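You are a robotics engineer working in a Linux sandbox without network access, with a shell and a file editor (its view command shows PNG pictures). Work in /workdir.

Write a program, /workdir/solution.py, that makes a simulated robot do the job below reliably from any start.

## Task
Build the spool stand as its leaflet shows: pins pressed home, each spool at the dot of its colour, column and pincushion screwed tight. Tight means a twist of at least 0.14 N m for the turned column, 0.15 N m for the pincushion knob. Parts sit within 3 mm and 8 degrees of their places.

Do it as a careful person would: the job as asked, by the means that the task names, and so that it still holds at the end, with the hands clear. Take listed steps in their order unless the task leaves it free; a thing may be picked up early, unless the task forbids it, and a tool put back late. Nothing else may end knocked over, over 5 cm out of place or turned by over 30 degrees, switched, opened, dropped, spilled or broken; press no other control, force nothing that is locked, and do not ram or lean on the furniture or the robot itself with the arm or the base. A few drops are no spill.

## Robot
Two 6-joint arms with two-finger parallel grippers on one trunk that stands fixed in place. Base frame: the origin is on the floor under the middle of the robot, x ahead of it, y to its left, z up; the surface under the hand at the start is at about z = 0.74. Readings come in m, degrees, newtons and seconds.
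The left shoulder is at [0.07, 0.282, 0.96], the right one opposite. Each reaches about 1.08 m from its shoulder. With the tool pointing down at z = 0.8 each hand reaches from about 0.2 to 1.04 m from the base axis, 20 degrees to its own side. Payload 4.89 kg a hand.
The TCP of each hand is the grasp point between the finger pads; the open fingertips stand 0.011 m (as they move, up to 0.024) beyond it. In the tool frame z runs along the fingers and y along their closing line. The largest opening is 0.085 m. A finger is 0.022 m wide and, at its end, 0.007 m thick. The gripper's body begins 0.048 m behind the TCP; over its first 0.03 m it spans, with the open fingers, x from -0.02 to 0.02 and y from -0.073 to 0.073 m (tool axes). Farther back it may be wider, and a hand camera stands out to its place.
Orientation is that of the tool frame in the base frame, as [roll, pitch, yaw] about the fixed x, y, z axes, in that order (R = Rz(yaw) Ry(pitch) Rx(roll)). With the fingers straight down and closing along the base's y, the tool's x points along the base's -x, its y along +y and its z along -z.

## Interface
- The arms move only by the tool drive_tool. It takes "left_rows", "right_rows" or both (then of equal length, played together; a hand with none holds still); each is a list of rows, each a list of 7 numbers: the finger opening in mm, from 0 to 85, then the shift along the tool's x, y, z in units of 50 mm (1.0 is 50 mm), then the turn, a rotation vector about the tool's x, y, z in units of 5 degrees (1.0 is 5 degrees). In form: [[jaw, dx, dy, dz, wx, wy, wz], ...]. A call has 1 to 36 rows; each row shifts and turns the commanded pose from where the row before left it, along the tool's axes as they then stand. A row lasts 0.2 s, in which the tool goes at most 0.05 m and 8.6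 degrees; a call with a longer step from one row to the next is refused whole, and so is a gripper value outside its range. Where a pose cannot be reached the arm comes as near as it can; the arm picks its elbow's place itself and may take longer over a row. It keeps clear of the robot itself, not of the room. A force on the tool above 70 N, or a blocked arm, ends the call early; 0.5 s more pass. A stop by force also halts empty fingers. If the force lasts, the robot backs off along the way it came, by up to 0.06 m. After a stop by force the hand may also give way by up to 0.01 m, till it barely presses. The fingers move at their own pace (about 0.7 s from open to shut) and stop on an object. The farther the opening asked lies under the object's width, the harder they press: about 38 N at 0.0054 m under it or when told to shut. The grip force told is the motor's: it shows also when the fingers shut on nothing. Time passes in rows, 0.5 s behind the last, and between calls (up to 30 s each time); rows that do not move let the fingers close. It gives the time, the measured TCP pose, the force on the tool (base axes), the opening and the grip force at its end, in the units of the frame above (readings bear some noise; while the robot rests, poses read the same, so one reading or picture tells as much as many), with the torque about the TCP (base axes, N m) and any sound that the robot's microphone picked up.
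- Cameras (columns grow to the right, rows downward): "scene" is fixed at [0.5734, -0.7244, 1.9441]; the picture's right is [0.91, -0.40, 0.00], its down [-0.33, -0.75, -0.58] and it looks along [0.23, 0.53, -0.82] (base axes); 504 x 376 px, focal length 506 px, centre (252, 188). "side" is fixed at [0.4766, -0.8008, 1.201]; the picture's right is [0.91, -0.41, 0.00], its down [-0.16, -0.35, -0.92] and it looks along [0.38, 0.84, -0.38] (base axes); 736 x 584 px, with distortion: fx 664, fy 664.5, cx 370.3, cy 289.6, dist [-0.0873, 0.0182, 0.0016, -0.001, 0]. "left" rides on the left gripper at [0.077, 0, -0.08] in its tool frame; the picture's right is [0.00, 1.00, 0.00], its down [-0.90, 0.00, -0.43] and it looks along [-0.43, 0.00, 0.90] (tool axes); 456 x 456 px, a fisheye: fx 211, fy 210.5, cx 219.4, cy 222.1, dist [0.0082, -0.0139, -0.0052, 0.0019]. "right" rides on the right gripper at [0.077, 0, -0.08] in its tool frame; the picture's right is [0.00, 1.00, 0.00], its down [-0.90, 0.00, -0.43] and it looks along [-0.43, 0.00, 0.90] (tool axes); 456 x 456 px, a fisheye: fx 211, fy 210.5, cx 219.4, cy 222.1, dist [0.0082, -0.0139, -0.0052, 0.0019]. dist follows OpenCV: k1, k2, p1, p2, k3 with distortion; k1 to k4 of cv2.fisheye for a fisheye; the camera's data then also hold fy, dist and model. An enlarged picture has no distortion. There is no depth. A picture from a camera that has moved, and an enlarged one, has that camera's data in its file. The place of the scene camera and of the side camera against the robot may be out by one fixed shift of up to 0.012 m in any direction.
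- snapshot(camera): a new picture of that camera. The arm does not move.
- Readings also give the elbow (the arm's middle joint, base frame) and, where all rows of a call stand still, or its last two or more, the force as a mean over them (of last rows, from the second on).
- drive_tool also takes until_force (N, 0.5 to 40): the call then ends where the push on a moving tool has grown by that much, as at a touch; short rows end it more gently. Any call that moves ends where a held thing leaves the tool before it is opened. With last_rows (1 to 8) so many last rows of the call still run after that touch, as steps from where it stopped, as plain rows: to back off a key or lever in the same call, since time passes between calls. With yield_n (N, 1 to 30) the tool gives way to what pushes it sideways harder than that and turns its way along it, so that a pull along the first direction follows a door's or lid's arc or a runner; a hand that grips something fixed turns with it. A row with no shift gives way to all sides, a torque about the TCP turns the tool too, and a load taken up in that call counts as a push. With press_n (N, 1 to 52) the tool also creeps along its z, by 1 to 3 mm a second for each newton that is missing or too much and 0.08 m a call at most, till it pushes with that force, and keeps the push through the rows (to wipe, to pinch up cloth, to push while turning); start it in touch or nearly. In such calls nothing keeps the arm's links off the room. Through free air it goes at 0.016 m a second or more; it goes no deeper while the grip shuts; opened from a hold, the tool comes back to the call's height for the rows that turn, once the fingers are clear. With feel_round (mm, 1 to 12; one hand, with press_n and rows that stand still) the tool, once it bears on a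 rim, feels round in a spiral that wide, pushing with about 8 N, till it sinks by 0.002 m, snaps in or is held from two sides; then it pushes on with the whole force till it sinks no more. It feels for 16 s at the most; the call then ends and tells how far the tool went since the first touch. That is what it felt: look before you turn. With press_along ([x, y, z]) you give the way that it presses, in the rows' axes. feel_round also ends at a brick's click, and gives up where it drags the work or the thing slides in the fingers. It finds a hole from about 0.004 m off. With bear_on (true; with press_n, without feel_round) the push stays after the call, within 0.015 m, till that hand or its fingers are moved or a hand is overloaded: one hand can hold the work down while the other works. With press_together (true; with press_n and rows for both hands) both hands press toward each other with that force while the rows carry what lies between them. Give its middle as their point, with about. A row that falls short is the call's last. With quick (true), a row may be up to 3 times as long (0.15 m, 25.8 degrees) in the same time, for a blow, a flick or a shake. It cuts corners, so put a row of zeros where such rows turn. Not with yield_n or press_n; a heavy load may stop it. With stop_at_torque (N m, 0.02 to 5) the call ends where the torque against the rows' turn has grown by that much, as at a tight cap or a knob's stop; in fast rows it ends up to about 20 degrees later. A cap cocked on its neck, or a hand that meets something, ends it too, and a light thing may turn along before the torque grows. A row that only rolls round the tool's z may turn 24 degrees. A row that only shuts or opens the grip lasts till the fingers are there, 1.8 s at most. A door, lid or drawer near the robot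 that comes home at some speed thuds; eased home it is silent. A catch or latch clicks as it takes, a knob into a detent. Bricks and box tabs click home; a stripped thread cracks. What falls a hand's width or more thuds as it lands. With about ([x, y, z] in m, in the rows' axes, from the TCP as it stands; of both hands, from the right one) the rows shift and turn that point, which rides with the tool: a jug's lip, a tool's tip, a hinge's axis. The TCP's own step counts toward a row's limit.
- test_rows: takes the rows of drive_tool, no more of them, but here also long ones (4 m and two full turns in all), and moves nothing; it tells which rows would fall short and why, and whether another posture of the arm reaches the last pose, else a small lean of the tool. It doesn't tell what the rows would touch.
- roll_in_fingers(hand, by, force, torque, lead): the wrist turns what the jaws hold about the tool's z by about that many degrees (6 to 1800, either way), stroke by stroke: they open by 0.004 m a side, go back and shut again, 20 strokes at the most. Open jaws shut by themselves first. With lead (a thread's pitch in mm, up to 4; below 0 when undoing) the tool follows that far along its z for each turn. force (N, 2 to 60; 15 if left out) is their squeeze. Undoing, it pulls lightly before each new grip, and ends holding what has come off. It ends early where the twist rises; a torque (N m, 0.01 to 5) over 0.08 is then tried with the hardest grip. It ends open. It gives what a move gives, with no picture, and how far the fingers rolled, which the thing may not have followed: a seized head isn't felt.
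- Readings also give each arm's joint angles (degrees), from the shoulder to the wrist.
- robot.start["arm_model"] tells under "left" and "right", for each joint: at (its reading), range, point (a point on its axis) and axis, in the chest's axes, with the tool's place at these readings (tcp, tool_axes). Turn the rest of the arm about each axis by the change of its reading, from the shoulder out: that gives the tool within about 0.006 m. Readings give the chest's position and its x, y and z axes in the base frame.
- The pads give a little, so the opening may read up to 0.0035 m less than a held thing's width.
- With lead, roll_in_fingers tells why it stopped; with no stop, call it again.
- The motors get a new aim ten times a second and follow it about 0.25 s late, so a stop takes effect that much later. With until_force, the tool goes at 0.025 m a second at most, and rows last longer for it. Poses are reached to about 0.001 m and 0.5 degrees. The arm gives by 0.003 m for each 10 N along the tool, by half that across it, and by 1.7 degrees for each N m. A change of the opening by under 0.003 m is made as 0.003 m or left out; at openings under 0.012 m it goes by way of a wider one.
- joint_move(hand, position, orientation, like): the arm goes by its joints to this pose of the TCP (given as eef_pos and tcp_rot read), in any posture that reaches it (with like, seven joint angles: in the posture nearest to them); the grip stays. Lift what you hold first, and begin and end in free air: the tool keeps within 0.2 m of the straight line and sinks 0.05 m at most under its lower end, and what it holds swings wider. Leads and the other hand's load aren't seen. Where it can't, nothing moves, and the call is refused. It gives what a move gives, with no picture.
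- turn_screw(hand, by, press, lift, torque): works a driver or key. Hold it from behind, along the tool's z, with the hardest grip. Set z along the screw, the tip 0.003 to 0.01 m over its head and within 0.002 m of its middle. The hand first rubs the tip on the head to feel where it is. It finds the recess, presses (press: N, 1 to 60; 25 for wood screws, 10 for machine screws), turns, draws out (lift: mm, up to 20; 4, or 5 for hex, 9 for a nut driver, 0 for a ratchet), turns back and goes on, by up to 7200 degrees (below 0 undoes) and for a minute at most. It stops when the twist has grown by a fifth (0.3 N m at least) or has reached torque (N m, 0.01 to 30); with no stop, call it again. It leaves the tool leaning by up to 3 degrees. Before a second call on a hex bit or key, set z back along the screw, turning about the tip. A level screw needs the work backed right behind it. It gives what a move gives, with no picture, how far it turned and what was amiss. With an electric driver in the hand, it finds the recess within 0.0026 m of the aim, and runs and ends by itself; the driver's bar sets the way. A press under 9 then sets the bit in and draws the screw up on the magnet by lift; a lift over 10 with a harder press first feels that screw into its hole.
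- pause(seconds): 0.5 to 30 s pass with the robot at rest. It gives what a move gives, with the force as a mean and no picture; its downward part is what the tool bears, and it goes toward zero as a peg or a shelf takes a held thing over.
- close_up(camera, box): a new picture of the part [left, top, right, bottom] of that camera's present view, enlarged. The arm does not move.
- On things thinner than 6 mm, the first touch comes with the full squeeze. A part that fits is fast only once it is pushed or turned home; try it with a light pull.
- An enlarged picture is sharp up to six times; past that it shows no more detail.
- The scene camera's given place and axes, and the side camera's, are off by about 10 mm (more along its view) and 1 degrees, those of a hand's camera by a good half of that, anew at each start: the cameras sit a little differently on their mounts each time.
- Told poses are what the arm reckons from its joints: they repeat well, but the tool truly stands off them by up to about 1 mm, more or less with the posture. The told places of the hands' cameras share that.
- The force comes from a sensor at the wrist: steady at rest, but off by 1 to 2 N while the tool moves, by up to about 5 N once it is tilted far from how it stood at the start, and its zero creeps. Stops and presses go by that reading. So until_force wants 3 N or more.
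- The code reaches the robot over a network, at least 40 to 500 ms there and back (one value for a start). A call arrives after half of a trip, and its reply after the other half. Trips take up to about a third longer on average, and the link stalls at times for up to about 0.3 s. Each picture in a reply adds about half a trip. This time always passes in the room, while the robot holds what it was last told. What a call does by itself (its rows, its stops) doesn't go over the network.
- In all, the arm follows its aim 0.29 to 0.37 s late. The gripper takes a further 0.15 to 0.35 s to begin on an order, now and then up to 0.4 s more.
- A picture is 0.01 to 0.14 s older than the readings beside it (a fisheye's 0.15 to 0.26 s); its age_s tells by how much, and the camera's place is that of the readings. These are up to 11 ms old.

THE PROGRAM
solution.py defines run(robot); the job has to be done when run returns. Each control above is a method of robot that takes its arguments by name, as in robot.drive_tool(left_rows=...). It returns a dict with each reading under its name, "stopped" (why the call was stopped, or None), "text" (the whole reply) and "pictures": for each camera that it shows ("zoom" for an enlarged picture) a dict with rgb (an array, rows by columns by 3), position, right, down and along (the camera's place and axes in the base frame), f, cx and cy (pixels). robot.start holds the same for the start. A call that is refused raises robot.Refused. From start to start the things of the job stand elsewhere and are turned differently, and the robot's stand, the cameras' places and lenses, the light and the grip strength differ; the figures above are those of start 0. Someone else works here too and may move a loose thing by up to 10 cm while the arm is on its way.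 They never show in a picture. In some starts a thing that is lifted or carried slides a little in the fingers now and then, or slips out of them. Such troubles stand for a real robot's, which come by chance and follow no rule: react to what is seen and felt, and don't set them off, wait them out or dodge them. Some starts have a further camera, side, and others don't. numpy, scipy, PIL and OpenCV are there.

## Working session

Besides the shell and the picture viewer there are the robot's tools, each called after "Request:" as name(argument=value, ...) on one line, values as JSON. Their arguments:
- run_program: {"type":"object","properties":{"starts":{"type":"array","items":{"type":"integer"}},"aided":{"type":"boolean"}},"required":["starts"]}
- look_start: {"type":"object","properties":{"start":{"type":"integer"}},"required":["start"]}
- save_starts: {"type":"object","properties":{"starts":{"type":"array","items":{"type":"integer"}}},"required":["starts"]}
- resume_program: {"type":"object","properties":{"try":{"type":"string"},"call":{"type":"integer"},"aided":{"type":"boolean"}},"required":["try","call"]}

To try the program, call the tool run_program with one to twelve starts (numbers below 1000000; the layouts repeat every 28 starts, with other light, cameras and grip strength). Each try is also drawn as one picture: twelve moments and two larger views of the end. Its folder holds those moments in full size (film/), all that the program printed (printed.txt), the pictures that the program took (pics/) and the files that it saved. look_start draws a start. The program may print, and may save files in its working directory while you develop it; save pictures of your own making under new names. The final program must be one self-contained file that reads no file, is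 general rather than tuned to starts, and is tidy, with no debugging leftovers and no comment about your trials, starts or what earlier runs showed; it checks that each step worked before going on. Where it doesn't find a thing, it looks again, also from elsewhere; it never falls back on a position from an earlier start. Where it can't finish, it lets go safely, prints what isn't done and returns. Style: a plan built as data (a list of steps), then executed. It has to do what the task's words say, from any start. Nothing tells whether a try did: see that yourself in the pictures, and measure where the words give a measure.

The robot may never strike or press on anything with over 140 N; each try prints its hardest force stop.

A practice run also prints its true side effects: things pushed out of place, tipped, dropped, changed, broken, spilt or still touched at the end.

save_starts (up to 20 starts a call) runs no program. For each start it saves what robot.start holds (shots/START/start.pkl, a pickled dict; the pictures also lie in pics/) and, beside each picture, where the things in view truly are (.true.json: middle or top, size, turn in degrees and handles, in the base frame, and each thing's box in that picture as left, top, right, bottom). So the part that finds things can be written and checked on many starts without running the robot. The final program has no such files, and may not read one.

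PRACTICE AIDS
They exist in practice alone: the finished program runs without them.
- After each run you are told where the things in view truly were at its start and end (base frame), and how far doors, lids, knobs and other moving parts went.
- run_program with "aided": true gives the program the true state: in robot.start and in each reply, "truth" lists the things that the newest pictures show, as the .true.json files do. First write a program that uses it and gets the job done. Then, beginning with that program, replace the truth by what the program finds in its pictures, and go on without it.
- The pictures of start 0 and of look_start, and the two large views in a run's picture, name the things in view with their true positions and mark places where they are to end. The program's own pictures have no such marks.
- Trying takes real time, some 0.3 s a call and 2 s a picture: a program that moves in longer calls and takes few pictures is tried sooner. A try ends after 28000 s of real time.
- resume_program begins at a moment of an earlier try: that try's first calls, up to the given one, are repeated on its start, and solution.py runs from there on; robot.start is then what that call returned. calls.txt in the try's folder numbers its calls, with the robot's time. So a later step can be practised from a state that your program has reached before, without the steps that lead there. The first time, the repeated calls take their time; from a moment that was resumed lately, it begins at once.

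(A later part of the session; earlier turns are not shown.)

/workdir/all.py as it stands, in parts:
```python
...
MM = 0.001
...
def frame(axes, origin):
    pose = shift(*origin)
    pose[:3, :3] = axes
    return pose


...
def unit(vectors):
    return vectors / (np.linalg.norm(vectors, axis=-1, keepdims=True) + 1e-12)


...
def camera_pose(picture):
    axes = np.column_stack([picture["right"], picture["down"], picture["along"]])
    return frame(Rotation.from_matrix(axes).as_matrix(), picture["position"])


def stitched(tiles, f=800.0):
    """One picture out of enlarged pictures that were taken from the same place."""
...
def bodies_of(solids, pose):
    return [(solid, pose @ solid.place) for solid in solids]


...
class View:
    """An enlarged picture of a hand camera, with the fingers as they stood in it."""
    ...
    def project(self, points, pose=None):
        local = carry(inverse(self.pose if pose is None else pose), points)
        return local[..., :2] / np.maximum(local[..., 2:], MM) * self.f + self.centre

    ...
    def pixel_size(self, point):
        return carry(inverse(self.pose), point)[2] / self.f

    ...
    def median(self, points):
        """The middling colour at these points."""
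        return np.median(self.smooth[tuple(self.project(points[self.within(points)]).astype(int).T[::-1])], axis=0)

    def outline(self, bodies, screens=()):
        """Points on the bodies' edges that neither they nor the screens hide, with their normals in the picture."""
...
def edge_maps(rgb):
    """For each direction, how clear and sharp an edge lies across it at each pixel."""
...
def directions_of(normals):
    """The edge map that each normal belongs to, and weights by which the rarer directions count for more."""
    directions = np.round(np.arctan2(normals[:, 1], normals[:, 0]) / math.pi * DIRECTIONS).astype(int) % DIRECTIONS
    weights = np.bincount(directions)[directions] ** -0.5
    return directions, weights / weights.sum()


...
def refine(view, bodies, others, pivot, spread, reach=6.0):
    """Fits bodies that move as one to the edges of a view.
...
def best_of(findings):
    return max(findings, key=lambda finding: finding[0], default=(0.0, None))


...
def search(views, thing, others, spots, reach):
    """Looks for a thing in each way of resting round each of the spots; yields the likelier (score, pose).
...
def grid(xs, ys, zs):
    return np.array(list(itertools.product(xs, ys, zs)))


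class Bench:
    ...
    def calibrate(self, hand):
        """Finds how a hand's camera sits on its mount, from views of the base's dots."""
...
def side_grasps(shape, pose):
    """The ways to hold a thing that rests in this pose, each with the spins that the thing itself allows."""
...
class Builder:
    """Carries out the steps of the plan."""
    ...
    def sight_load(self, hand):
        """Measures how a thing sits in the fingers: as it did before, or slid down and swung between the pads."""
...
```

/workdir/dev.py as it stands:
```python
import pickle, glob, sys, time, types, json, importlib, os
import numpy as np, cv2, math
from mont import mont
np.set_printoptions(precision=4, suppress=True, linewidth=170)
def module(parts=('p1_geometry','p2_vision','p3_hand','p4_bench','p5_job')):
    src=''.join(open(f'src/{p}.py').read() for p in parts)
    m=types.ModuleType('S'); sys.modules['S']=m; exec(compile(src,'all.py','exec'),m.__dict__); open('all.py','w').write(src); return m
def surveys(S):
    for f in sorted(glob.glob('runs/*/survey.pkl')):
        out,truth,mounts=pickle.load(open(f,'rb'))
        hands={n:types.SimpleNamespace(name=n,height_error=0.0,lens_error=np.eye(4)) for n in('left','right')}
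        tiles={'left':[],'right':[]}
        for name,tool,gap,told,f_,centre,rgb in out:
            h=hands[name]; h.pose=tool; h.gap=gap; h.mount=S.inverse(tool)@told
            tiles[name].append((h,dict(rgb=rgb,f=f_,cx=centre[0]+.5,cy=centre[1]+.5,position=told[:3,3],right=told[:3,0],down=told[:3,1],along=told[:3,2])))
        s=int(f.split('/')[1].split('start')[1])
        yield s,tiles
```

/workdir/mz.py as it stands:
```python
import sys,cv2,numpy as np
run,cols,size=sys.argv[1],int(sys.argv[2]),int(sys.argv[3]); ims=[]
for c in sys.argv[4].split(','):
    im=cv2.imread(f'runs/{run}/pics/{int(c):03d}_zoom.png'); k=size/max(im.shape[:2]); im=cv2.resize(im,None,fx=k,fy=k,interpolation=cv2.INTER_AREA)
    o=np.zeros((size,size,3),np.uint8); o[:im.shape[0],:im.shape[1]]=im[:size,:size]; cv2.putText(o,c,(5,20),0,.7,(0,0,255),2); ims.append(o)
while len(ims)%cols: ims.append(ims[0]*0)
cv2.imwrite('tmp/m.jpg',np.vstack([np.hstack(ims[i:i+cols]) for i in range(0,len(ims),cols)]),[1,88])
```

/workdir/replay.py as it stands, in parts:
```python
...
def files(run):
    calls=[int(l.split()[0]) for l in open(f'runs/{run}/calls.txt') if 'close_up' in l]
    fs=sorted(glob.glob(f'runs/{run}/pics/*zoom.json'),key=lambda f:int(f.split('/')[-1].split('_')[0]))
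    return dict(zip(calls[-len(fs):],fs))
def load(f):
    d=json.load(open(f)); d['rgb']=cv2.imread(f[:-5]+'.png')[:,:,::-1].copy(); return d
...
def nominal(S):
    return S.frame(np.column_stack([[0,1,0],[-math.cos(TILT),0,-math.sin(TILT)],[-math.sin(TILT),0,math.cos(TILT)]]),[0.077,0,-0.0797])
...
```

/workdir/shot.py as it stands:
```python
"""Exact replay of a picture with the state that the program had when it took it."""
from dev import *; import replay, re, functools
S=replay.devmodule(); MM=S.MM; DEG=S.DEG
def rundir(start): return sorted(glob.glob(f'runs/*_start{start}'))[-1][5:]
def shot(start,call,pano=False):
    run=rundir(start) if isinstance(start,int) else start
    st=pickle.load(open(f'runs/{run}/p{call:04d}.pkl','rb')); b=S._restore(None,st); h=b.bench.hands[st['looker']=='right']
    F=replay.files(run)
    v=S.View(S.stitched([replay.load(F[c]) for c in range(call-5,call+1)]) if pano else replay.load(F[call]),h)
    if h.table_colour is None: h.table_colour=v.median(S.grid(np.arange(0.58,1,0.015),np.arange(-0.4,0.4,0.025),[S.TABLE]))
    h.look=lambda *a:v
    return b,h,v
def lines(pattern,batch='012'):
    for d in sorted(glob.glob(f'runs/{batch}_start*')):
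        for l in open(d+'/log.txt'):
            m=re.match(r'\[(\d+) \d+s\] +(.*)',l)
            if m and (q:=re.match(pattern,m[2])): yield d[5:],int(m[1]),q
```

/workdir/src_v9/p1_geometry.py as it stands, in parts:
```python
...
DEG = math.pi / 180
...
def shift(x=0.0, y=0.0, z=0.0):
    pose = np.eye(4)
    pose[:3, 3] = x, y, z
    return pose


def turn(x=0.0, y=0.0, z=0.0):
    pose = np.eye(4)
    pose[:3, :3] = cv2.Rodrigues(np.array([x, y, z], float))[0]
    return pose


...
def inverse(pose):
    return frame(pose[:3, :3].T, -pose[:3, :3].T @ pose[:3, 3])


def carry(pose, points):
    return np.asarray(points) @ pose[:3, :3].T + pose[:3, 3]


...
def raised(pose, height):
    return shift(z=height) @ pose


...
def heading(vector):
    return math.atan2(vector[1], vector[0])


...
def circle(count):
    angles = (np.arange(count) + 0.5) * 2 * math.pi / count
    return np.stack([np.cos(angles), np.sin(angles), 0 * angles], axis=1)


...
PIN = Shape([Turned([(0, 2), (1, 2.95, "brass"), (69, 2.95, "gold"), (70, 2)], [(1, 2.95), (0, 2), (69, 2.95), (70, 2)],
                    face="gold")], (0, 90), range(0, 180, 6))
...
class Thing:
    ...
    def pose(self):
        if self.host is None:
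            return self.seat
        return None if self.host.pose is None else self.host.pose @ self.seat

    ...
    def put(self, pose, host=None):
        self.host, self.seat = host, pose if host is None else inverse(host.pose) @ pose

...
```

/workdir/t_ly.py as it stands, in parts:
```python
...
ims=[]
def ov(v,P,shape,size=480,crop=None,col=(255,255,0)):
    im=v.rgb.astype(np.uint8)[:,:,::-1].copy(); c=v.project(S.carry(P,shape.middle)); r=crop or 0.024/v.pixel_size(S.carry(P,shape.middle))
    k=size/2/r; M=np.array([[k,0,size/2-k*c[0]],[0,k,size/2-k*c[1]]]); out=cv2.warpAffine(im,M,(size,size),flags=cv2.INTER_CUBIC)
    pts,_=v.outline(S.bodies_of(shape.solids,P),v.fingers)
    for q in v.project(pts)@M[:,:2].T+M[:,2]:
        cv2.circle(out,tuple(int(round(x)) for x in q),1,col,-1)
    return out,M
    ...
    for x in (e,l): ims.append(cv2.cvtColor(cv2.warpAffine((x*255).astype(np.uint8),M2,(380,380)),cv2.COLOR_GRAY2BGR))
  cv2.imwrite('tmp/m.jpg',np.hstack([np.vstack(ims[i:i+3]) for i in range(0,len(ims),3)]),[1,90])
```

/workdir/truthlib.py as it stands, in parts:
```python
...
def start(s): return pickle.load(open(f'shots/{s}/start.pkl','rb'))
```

```bash
cd /workdir; cat > rb.py <<'E'
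from shot import *
np.set_printoptions(precision=4,suppress=True,linewidth=200)
def rebuild(start,base,hands=(0,)):
    class R: pass
    R.start=pickle.load(open(f'shots/{start}/start.pkl','rb'))
    b=S.Builder(R); run=f'029_start{start}'; F=replay.files(run); calls=sorted(F); B=b.bench
    def at(h,c,gap=.085):
        p=replay.load(F[c]); h.pose=h.aim=S.raised(S.camera_pose(p)@S.inverse(h.mount),h.height_error); h.gap=gap
        v=S.View(p,h); h.look=lambda *a:v; return v
    for i in hands:
        h=B.hands[i]; at(h,calls[6*i]); v=S.View(S.stitched([replay.load(F[c]) for c in calls[6*i:6*i+6]]),h)
        h.table_colour=v.median(S.grid(np.arange(0.58,1,0.015),np.arange(-0.4,0.4,0.025),[S.TABLE]))
        B.things['base'].put(S.best_of(S.search([v],B.things['base'],[],[np.array([*base,S.TABLE])],.04))[1])
        it=iter(calls[12+6*i:18+6*i]); B.calibration_poses=lambda h:range(6); B.fly=lambda h,t: at(h,next(it))
        B.calibrate(h); print('calib',h.lens_error[:3,3],h.height_error,B.things['base'].pose[:3,3],S.heading(B.things['base'].pose[:,0])/DEG)
    return b,at,F
E
cat > t_638.py <<'E'
from rb import *
from t_ly import ov
b,at,F=rebuild(638,(.796,.052)); B=b.bench; T=B.things; h=B.hands[0]
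T['base'].put(S.shift(.742,-.001,S.TABLE)@S.turn(z=S.heading(T['base'].pose[:,0])-1*DEG))
pin=T['pin 1']; pin.host=None; pin.seat=S.shift(.7853,.2405,.746)
gs=[g for g,sp in S.side_grasps(S.PIN,pin.pose) if g.slant==-15]; g=gs[0]; print(g.pinch,g.tool)
h.load,h.grasp=pin,g; pin.host=h; pin.seat=S.inverse(g.tool); ims=[]
for c in (167,173,179,185,211,217):
    v=at(h,c,.006); nominal=h.pose@S.inverse(g.tool)
    def fit(P):
        m,sh=S.refine(v,S.bodies_of(S.PIN.solids,P),[],S.shift(*S.carry(P,S.PIN.middle)),np.array([.001]*3+[.2*DEG]*3),6); return m@P,sh
    b.sight_load(h); P=pin.pose
    print(c,'believed foot',P[:3,3],'axis',P[:3,2].round(2),'nominal foot',nominal[:3,3],nominal[:3,2].round(2))
    o,M=ov(v,nominal,S.PIN,640,crop=190,col=(0,255,0)); pts,_=v.outline(S.bodies_of(S.PIN.solids,P),v.fingers)
    for q in v.project(pts)@M[:,:2].T+M[:,2]: cv2.circle(o,tuple(int(round(x)) for x in q),1,(255,255,0),-1)
    ims.append(o[:,200:440])
cv2.imwrite('tmp/m.jpg',np.hstack(ims),[1,92])
E
python t_638.py; grep -n "^PIN\|^RACK" -A4 src/p1_geometry.py
```

```text
calib [-0.0008 -0.0021 -0.001 ] -0.00020360787502967282 [0.7968 0.0529 0.74  ] -91.24965497954362
[0.0019 0.     0.0121] [[ 0.9659  0.     -0.2588  0.0013]
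 [ 0.     -1.     -0.      0.    ]
 [-0.2588  0.     -0.9659  0.0662]
 [ 0.      0.      0.      1.    ]]
167 believed foot [ 0.7419 -0.0562  0.7872] axis [0.   0.02 1.  ] nominal foot [ 0.7426 -0.0545  0.7994] [-0.    0.01  1.  ]
173 believed foot [ 0.7478 -0.0418  0.8078] axis [-0.11 -0.19  0.98] nominal foot [ 0.7472 -0.043   0.8198] [-0.13 -0.21  0.97]
179 believed foot [ 0.7488 -0.0424  0.7779] axis [-0.11 -0.19  0.98] nominal foot [ 0.7482 -0.0435  0.7897] [-0.13 -0.21  0.97]
185 believed foot [ 0.7467 -0.0433  0.7972] axis [-0.11 -0.18  0.98] nominal foot [ 0.746  -0.0446  0.8095] [-0.12 -0.19  0.97]
211 believed foot [0.7888 0.2554 0.7899] axis [-0.05 -0.22  0.97] nominal foot [0.7882 0.2539 0.8019] [-0.05 -0.23  0.97]
217 believed foot [0.7881 0.2567 0.81  ] axis [-0.05 -0.24  0.97] nominal foot [0.7877 0.2548 0.8217] [-0.05 -0.25  0.97]
404:PIN = Shape([Turned([(0, 2), (1, 2.95, "brass"), (69, 2.95, "gold"), (70, 2)], [(1, 2.95), (0, 2), (69, 2.95), (70, 2)],
405-                    face="gold")], (0, 90), range(0, 180, 6))
406-DECK = Shape(
407-    [Turned([(0, 57.8), (5.8, 57.8), (7.8, 55.8, "maple"), (7.81, 15), (25.8, 15)],
408-            [(5.8, 57.8), (7.8, 55.8), (7.9, 15), (25.8, 15), (25.8, 6.3)], bore=[(0, 6.3)], face="maple"),
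--
420:RACK = Shape([Block((-22, -105, 0), (22, 105, 26), "slate")], headings=range(0, 180, 9))
421:RACK_SLOTS = [shift(0, y * MM, 6 * MM) for y in (-80, -40, 0, 40, 80)]
422-LEANING = turn(y=30 * DEG)
423-LEAFLET = Shape(
424-    [Turned([(0, 34.5), (0.3, 34.5)], [(0.3, 34.5), (0.3, 23)], bore=[(0, 23)], face="walnut",
425-            place=LEANING @ shift(0, -136 * MM, 48 * MM) @ turn(y=-90 * DEG)),
```

View /workdir/tmp/m.jpg

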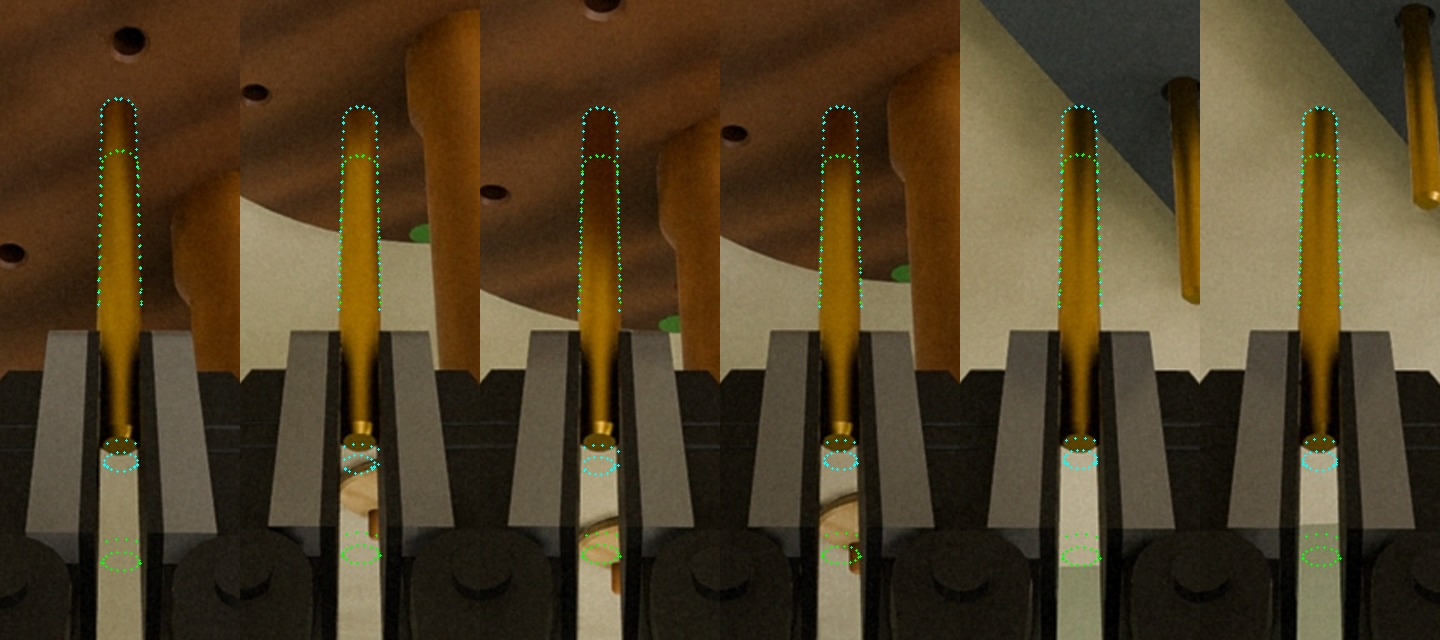

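```bash
cd /workdir; python - <<'E'
from shot import *
for bt in ('019','02[0-6]'):
  for run,call,q in lines(r'fit (.*) in hand share (\S+) moved \[(.*?)\] turned \[(.*?)\]',bt):
    m=np.array(q[3].split(),float); t=np.array(q[4].split(),float)
    if np.linalg.norm(m)>3.5 or abs(t[1])>3: print(run,call,q[1],q[2],m,t[1])
E
grep -n "^class Thing" -A62 src/p1_geometry.py; grep -n "^def gripper_boxes" -A22 src/p1_geometry.py; python mz.py 029_start635 6 320 271,272,287,288,303,304,318,319,348,349,364,365,372,378,379,391,392,406
```

```text
019_start604 77 column 0.75 [-4.7 -0.3  3.9] 0.2
019_start605 92 column 0.88 [-4.9 -0.1  4.3] -0.2
019_start606 291 pin 4 0.74 [-3.1 -0.3 -3.2] -3.2
019_start606 307 pin 4 0.83 [-0.3  0.1 -3.3] 3.3
019_start608 202 pin 2 0.62 [ 4.1 -0.   9.3] 2.5
019_start608 409 deck 0.80 [ 1.2 -0.1  4.4] 0.0
430:class Thing:
431-    """Something on the table, in a hand or in the stand.
432-
433-    seat is its pose on its host, or in the room if it has none, and None till it has been seen.
434-    A thing that is fast is pressed or screwed home; one that is upset may lie on its side,
435-    most likely near where it was lost.
436-    """
437-
438-    def __init__(self, name, shape):
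439-        self.name, self.shape = name, shape
440-        self.host, self.seat, self.fast, self.upset = None, None, False, False
441-        self.lost_at = np.array([0.75, 0.0, TABLE])
442-
443-    @property
444-    def pose(self):
445-        if self.host is None:
446-            return self.seat
447-        return None if self.host.pose is None else self.host.pose @ self.seat
448-
449-    @property
450-    def middle(self):
451-        return carry(self.pose, self.shape.middle)
452-
453-    @property
454-    def loose(self):
455-        return self.host is None or isinstance(self.host, Thing) and self.host.shape is RACK
456-
457-    @property
458-    def rests(self):
459-        """The ways in which it may rest on a flat top."""
460-        return self.shape.rests[self.shape is PIN:] if self.upset else self.shape.rests[:1]
461-
462-    def put(self, pose, host=None):
463-        self.host, self.seat = host, pose if host is None else inverse(host.pose) @ pose
464-
465-    def centre_host(self):
466-        """Draws the host, on whose axle the thing sits, in under it."""
467-        pose, host = self.pose, self.host
468-        host.put(shift(*(pose - host.pose)[:2, 3]) @ host.pose)
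469-        self.put(pose, host)
470-
471-    def lose(self):
472-        if self.pose is not None:
473-            self.lost_at = self.middle
474-        self.host, self.seat, self.fast, self.upset = None, None, False, True
475-
476-    def rides_on(self, other):
477-        return self.host is other or isinstance(self.host, Thing) and self.host.rides_on(other)
202:def gripper_boxes(gap):
203-    """The gripper as boxes in the tool frame: (box, low or high corner, xyz)."""
204-    y, tip = gap / 2 / MM, fingertip(gap) / MM
205-    finger = [((-11, y, tip - 38), (11, y + 7, tip)),
206-              ((-8, y + 7, tip - 40), (8, y + 13, tip - 6)),
207-              ((-20, y, -50), (20, y + 22, tip - 38)),
208-              ((-15, y + 20, -50), (15, y + 31, tip - 44))]
209-    other = [((a[0], -b[1], a[2]), (b[0], -a[1], b[2])) for a, b in finger]
210-    wide = max(58, y + 31)
211-    body = [((-20, -wide, -100), (20, wide, -48)),
212-            ((-37, -37, -160), (37, 37, -99)),
213-            ((-55, -18, -126), (-20, 18, -83)),
214-            ((30, -8, -130), (72, 8, -98)),
215-            ((64, -15, -118), (102, 15, -78))]
216-    return np.array(finger + other + body) * MM
217-
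218-
219-# ---------------------------------------------------------------- solids
220-
221-class Turned:
222-    """A solid of revolution about z.
223-
224-    outline holds (z, radius, colour from there up); rings are the circles (z, radius) thatTraceback (most recent call last):
  File "<stdin>", line 3, in <module>
  File "/workdir/shot.py", line 15, in lines
    for l in open(d+'/log.txt'):
             ~~~~^^^^^^^^^^^^^^
FileNotFoundError: [Errno 2] No such file or directory: 'runs/020_start605/log.txt'
```

View /workdir/tmp/m.jpg

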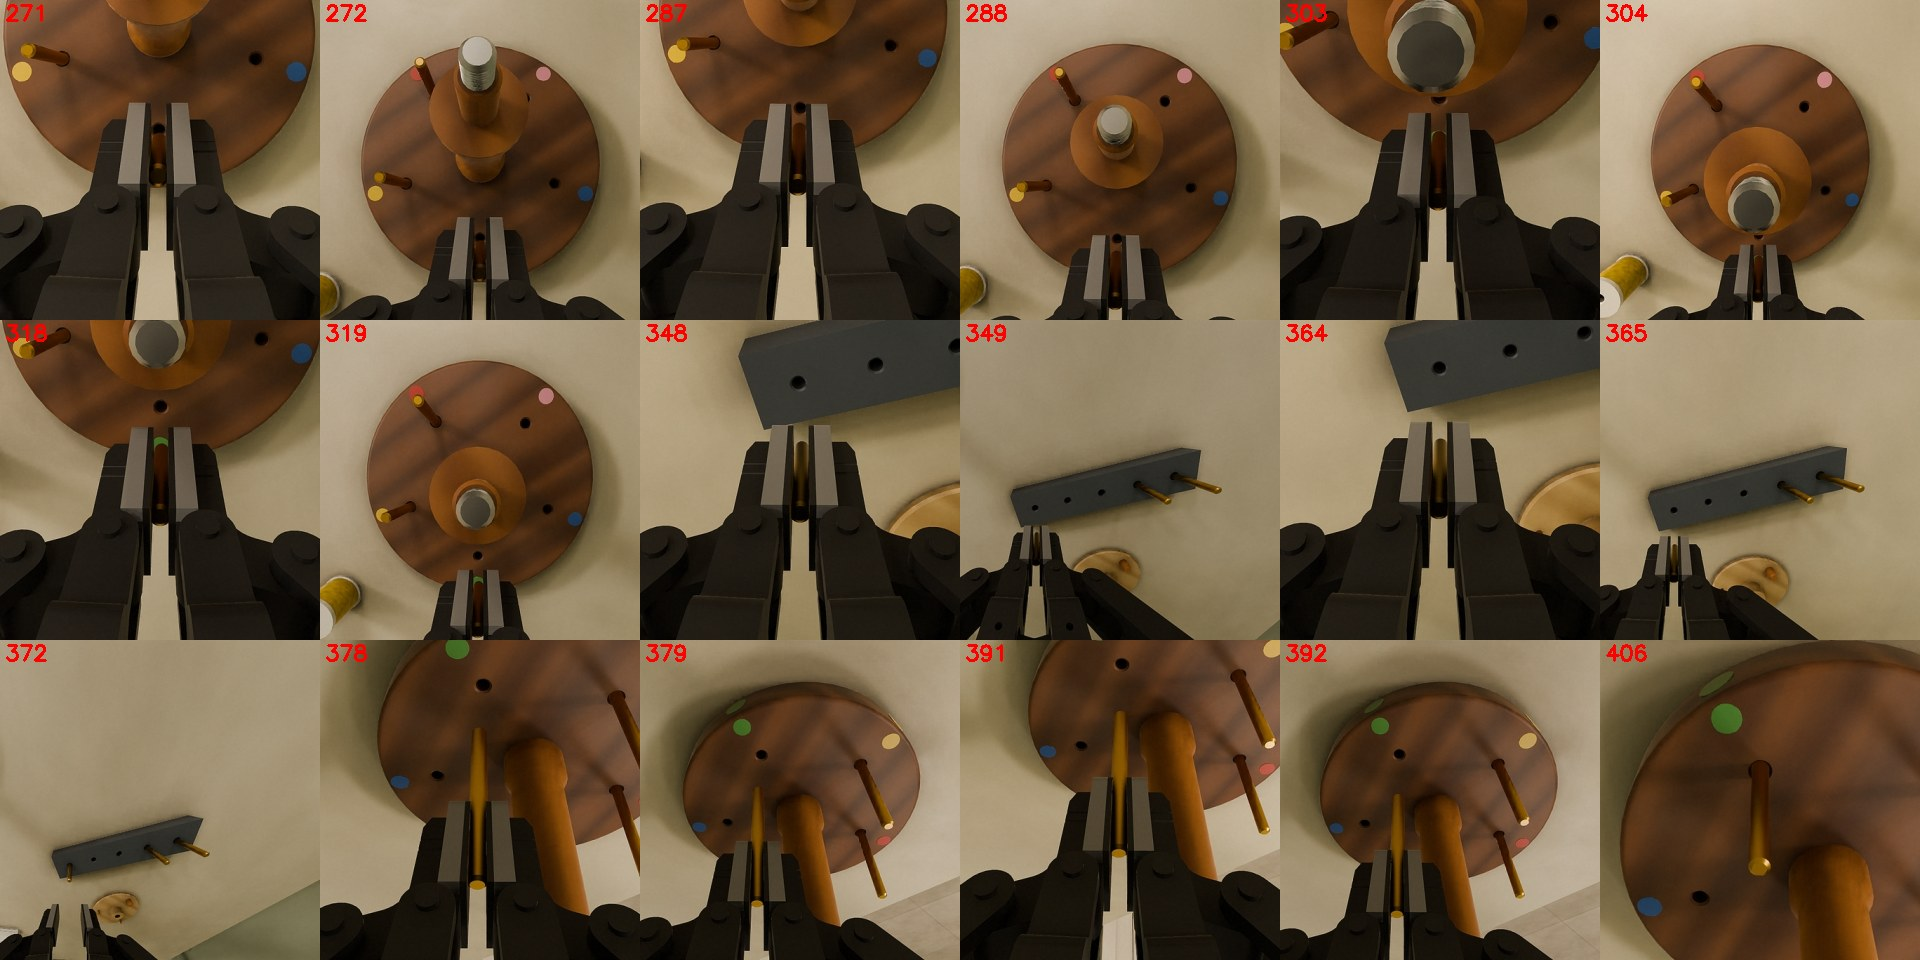

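```bash
cd /workdir; python - <<'E'
from shot import *
import collections
for bt in ('01[3-8]','02[56]'):
 try:
  for run,call,q in lines(r'fit (.*) in hand share (\S+) moved \[(.*?)\] turned \[(.*?)\]',bt):
    m=np.array(q[3].split(),float); t=np.array(q[4].split(),float)
    if (np.linalg.norm(m)>3.5 or abs(t[1])>3) and q[1]!='column': print(run,call,q[1],q[2],m,t[1])
 except Exception as e: print(e)
print(collections.Counter((q[2],) for bt in ('019','02[56]') for run,call,q in lines(r'take pin . (left|right) slant (\S+) for press',bt)))
E
cat > t_land.py <<'E'
from rb import *
from t_ly import ov
def landscape(b,h,v,inflate=True):
    thing=h.load; closing=h.pose[:3,1]; across=S.unit(np.cross(closing,S.UP))
    pivot=S.frame(np.column_stack([across,closing,np.cross(across,closing)]),S.carry(h.pose,h.grasp.pinch))
    out=[]
    for ang in range(-20,21,4):
        best=(-9,)
        T=pivot@S.turn(y=ang*DEG)@S.inverse(pivot)
        layers=np.array(S.edge_maps(cv2.resize(v.rgb,None,fx=1/(sc:=max(1,.55*MM/v.pixel_size(thing.middle))),fy=1/sc,interpolation=cv2.INTER_AREA)))
        offs=S.grid(np.arange(-4,4.1,.5),[-.6,0,.6],np.arange(-25,5,.5))*MM@pivot[:3,:3].T
        pts,nr=v.outline([(s,T@p) for s,p in S.bodies_of(thing.shape.solids,thing.pose)],v.fingers)
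        sp=np.unique(v.project(pts)//(3*sc),axis=0,return_index=True)[1]; d,w=S.directions_of(nr[sp])
        px=((v.project(pts[sp][None]+offs[:,None])+.5)/sc).astype(int); x=px[...,0].clip(0,layers.shape[2]-1); y=px[...,1].clip(0,layers.shape[1]-1)
        s=40*layers[d,y,x]@w; k=s.argmax(); out.append(f'{ang}:{s[k]:.1f}{tuple((offs[k]@pivot[:3,:3]*1000)[[0,2]].round(1).tolist())}')
    print(' '.join(out))
b,at,F=rebuild(638,(.796,.052)); B=b.bench; T=B.things; h=B.hands[0]
pin=T['pin 1']; pin.host=None; pin.seat=S.shift(.7853,.2405,.746)
g=[g for g,sp in S.side_grasps(S.PIN,pin.pose) if g.slant==-15][0]
h.load,h.grasp=pin,g; pin.host=h; pin.seat=S.inverse(g.tool)
for c in (167,211): v=at(h,c,.006); landscape(b,h,v)
b,h,v=shot('026_start622',168); h.load.seat=S.inverse(h.grasp.tool); landscape(b,h,v)
o,M=ov(v,h.load.pose,S.PIN,640,crop=190,col=(0,255,0)); cv2.imwrite('tmp/m.jpg',o)
b,h,v=shot('019_start608',202); h.load.seat=S.inverse(h.grasp.tool); landscape(b,h,v)
o2,M=ov(v,h.load.pose,S.PIN,640,crop=190,col=(0,255,0)); cv2.imwrite('tmp/m.jpg',np.hstack([o,o2]))
E
python t_land.py
```

```text
017_start524 203 pin 3 0.69 [-1.5  0.  -0.1] 3.2
025_start610 247 pin 1 0.50 [ 1.6 -0.  -3.1] -4.3
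025_start614 219 pin 2 0.68 [4.7 0.3 1.7] 9.8
025_start618 399 knob 0.66 [-1.5 -0.8 -4. ] -3.0
025_start621 212 pin 4 0.74 [3.3 0.  8.9] 1.0
025_start621 336 deck 0.76 [0.7 0.1 5.5] -0.8
026_start622 168 pin 1 0.61 [ 8.7 -0.  14. ] 14.5
026_start622 182 pin 1 0.79 [-7.2 -0.3  4.2] -11.0
026_start623 297 red spool 0.89 [ 1.9 -0.2  3.6] 2.1
Counter({('-15',): 167, ('0',): 14, ('45',): 5, ('-30',): 1, ('30',): 1, ('-45',): 1})
calib [-0.0008 -0.0021 -0.001 ] -0.00020360787502967282 [0.7968 0.0529 0.74  ] -91.24965497954362
-20:16.7(1.5, -9.0) -16:17.7(0.5, -9.5) -12:18.8(-1.5, -8.0) -8:19.4(-0.5, -25.0) -4:21.0(4.0, -17.0) 0:25.2(-3.5, -10.0) 4:25.1(4.0, -15.5) 8:22.6(4.0, -10.5) 12:25.0(3.0, -4.5) 16:25.3(3.5, -2.0) 20:23.0(4.0, -0.0)
-20:16.9(4.0, -8.5) -16:19.8(2.0, -11.0) -12:19.9(2.0, -11.5) -8:21.4(4.0, -13.0) -4:23.9(-4.0, -11.0) 0:23.9(1.5, -12.0) 4:19.9(3.5, -10.5) 8:21.7(-4.0, 0.5) 12:20.9(1.0, -1.0) 16:23.7(2.5, 0.5) 20:23.0(4.0, 1.5)
-20:18.6(-4.0, -5.5) -16:22.8(3.5, -12.0) -12:20.6(2.5, -12.5) -8:21.7(3.5, -14.0) -4:23.0(4.0, -15.5) 0:23.6(-4.0, -11.0) 4:26.3(3.0, -16.5) 8:19.6(3.0, -18.0) 12:23.6(-3.0, -15.5) 16:27.1(-1.0, -16.0) 20:24.3(4.0, -19.5)
-20:22.6(-0.5, -6.0) -16:22.1(3.5, -9.5) -12:22.3(3.5, -10.5) -8:22.8(-2.5, -22.5) -4:23.6(3.0, -25.0) 0:25.9(-4.0, -8.5) 4:29.3(0.5, -12.0) 8:25.4(4.0, -13.0) 12:25.6(4.0, -16.0) 16:25.2(4.0, -4.0) 20:25.8(3.5, -0.5)
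```

View /workdir/tmp/m.jpg

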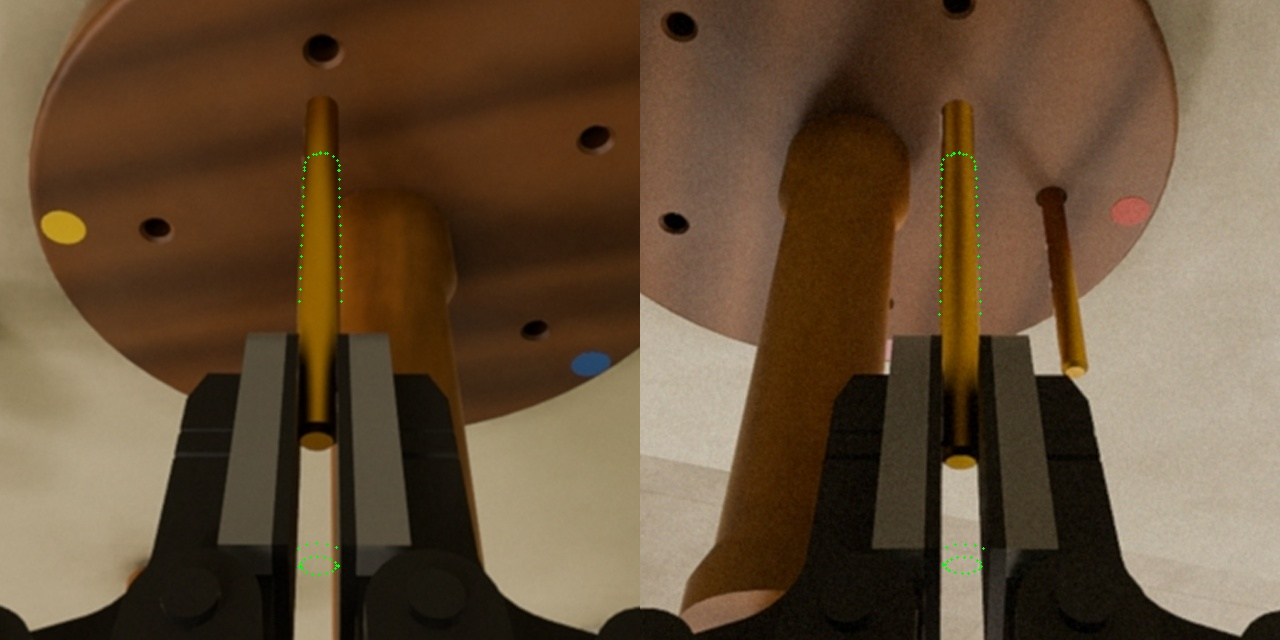

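```bash
cd /workdir; cat > t_land2.py <<'E'
from rb import *
from t_ly import ov
ims=[]
def landscape(b,h,v):
    thing=h.load; closing=h.pose[:3,1]; across=S.unit(np.cross(closing,S.UP))
    pivot=S.frame(np.column_stack([across,closing,np.cross(across,closing)]),S.carry(h.pose,h.grasp.pinch))
    out=[]; sc=max(1,.55*MM/v.pixel_size(thing.middle)); print('scale',sc,v.pixel_size(thing.middle),thing.pose[:3,2]@pivot[:3,:3])
    layers=np.array(S.edge_maps(cv2.resize(v.rgb,None,fx=1/sc,fy=1/sc,interpolation=cv2.INTER_AREA)))
    for ang in (-4,-2,0,2,4,6,8,16):
        T=pivot@S.turn(y=ang*DEG)@S.inverse(pivot)
        offs=S.grid(np.arange(-8,8.1,.3),[-.6,-.3,0,.3,.6],np.arange(-25,5,.3))*MM@pivot[:3,:3].T
        P0=S.shift(z=-.013*(ang<10))@T@thing.pose
        pts,nr=v.outline(S.bodies_of(thing.shape.solids,P0),v.fingers); pts=pts+[0,0,.013*(ang<10)]
        sp=np.unique(v.project(pts)//(3*sc),axis=0,return_index=True)[1]; d,w=S.directions_of(nr[sp])
        px=((v.project(pts[sp][None]+offs[:,None])+.5)/sc).astype(int); x=px[...,0].clip(0,layers.shape[2]-1); y=px[...,1].clip(0,layers.shape[1]-1)
        s=40*layers[d,y,x]@w; k=s.argmax(); out.append(f'{ang}:{s[k]:.1f}{tuple((offs[k]@pivot[:3,:3]*1000).round(1).tolist())}')
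        if ang in (0,2,4,16):
            P=S.shift(*offs[k])@T@thing.pose; o,M=ov(v,P,S.PIN,700,crop=150); cv2.putText(o,out[-1][:7],(290,20),0,.6,(0,0,255),2); ims.append(o[:,280:420])
    print(' '.join(out))
b,at,F=rebuild(638,(.796,.052)); B=b.bench; T=B.things; h=B.hands[0]
pin=T['pin 1']; pin.host=None; pin.seat=S.shift(.7853,.2405,.746)
g=[g for g,sp in S.side_grasps(S.PIN,pin.pose) if g.slant==-15][0]
h.load,h.grasp=pin,g; pin.host=h; pin.seat=S.inverse(g.tool)
for c in (167,): v=at(h,c,.006); landscape(b,h,v)
for r,c in (('026_start622',168),('019_start608',202)):
    b,h,v=shot(r,c); landscape(b,h,v)
cv2.imwrite('tmp/m.jpg',np.hstack(ims),[1,92])
E
python t_land2.py
```

```text
calib [-0.0008 -0.0021 -0.001 ] -0.00020360787502967282 [0.7968 0.0529 0.74  ] -91.24965497954362
scale 2.377242670319328 0.0002313604777782826 [0.0041 0.     1.    ]
-4:23.9(-7.7, -0.6, -9.1) -2:26.7(-3.5, -0.0, -12.1) 0:27.8(0.1, -0.3, -14.5) 2:23.0(4.3, -0.3, -17.8) 4:25.3(4.3, 0.0, -15.4) 6:27.2(7.9, -0.3, -18.4) 8:24.9(7.6, -0.3, -17.2) 16:25.9(7.9, -0.6, -8.2)
scale 2.3504723231370357 0.00023399552276622758 [-0.      0.0034  1.    ]
-4:22.9(7.9, -0.3, -19.3) -2:25.9(-2.6, -0.3, -12.7) 0:25.7(-2.6, 0.0, -11.5) 2:28.5(3.4, -0.3, -17.5) 4:28.0(7.9, -0.3, -20.5) 6:25.3(7.9, -0.3, -19.9) 8:23.0(7.9, -0.3, -18.7) 16:27.3(0.1, -0.0, -16.3)
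scale 2.304622806492625 0.0002386507668198588 [ 0.0034 -0.0002  1.    ]
-4:26.6(-7.7, -0.3, -6.7) -2:27.6(-7.7, -0.3, -4.9) 0:29.1(-2.0, -0.0, -10.9) 2:30.9(-0.5, 0.0, -10.6) 4:31.3(5.5, 0.0, -16.3) 6:31.3(6.1, 0.0, -15.4) 8:29.1(7.3, 0.0, -16.0) 16:26.3(7.6, 0.3, -18.4)
```

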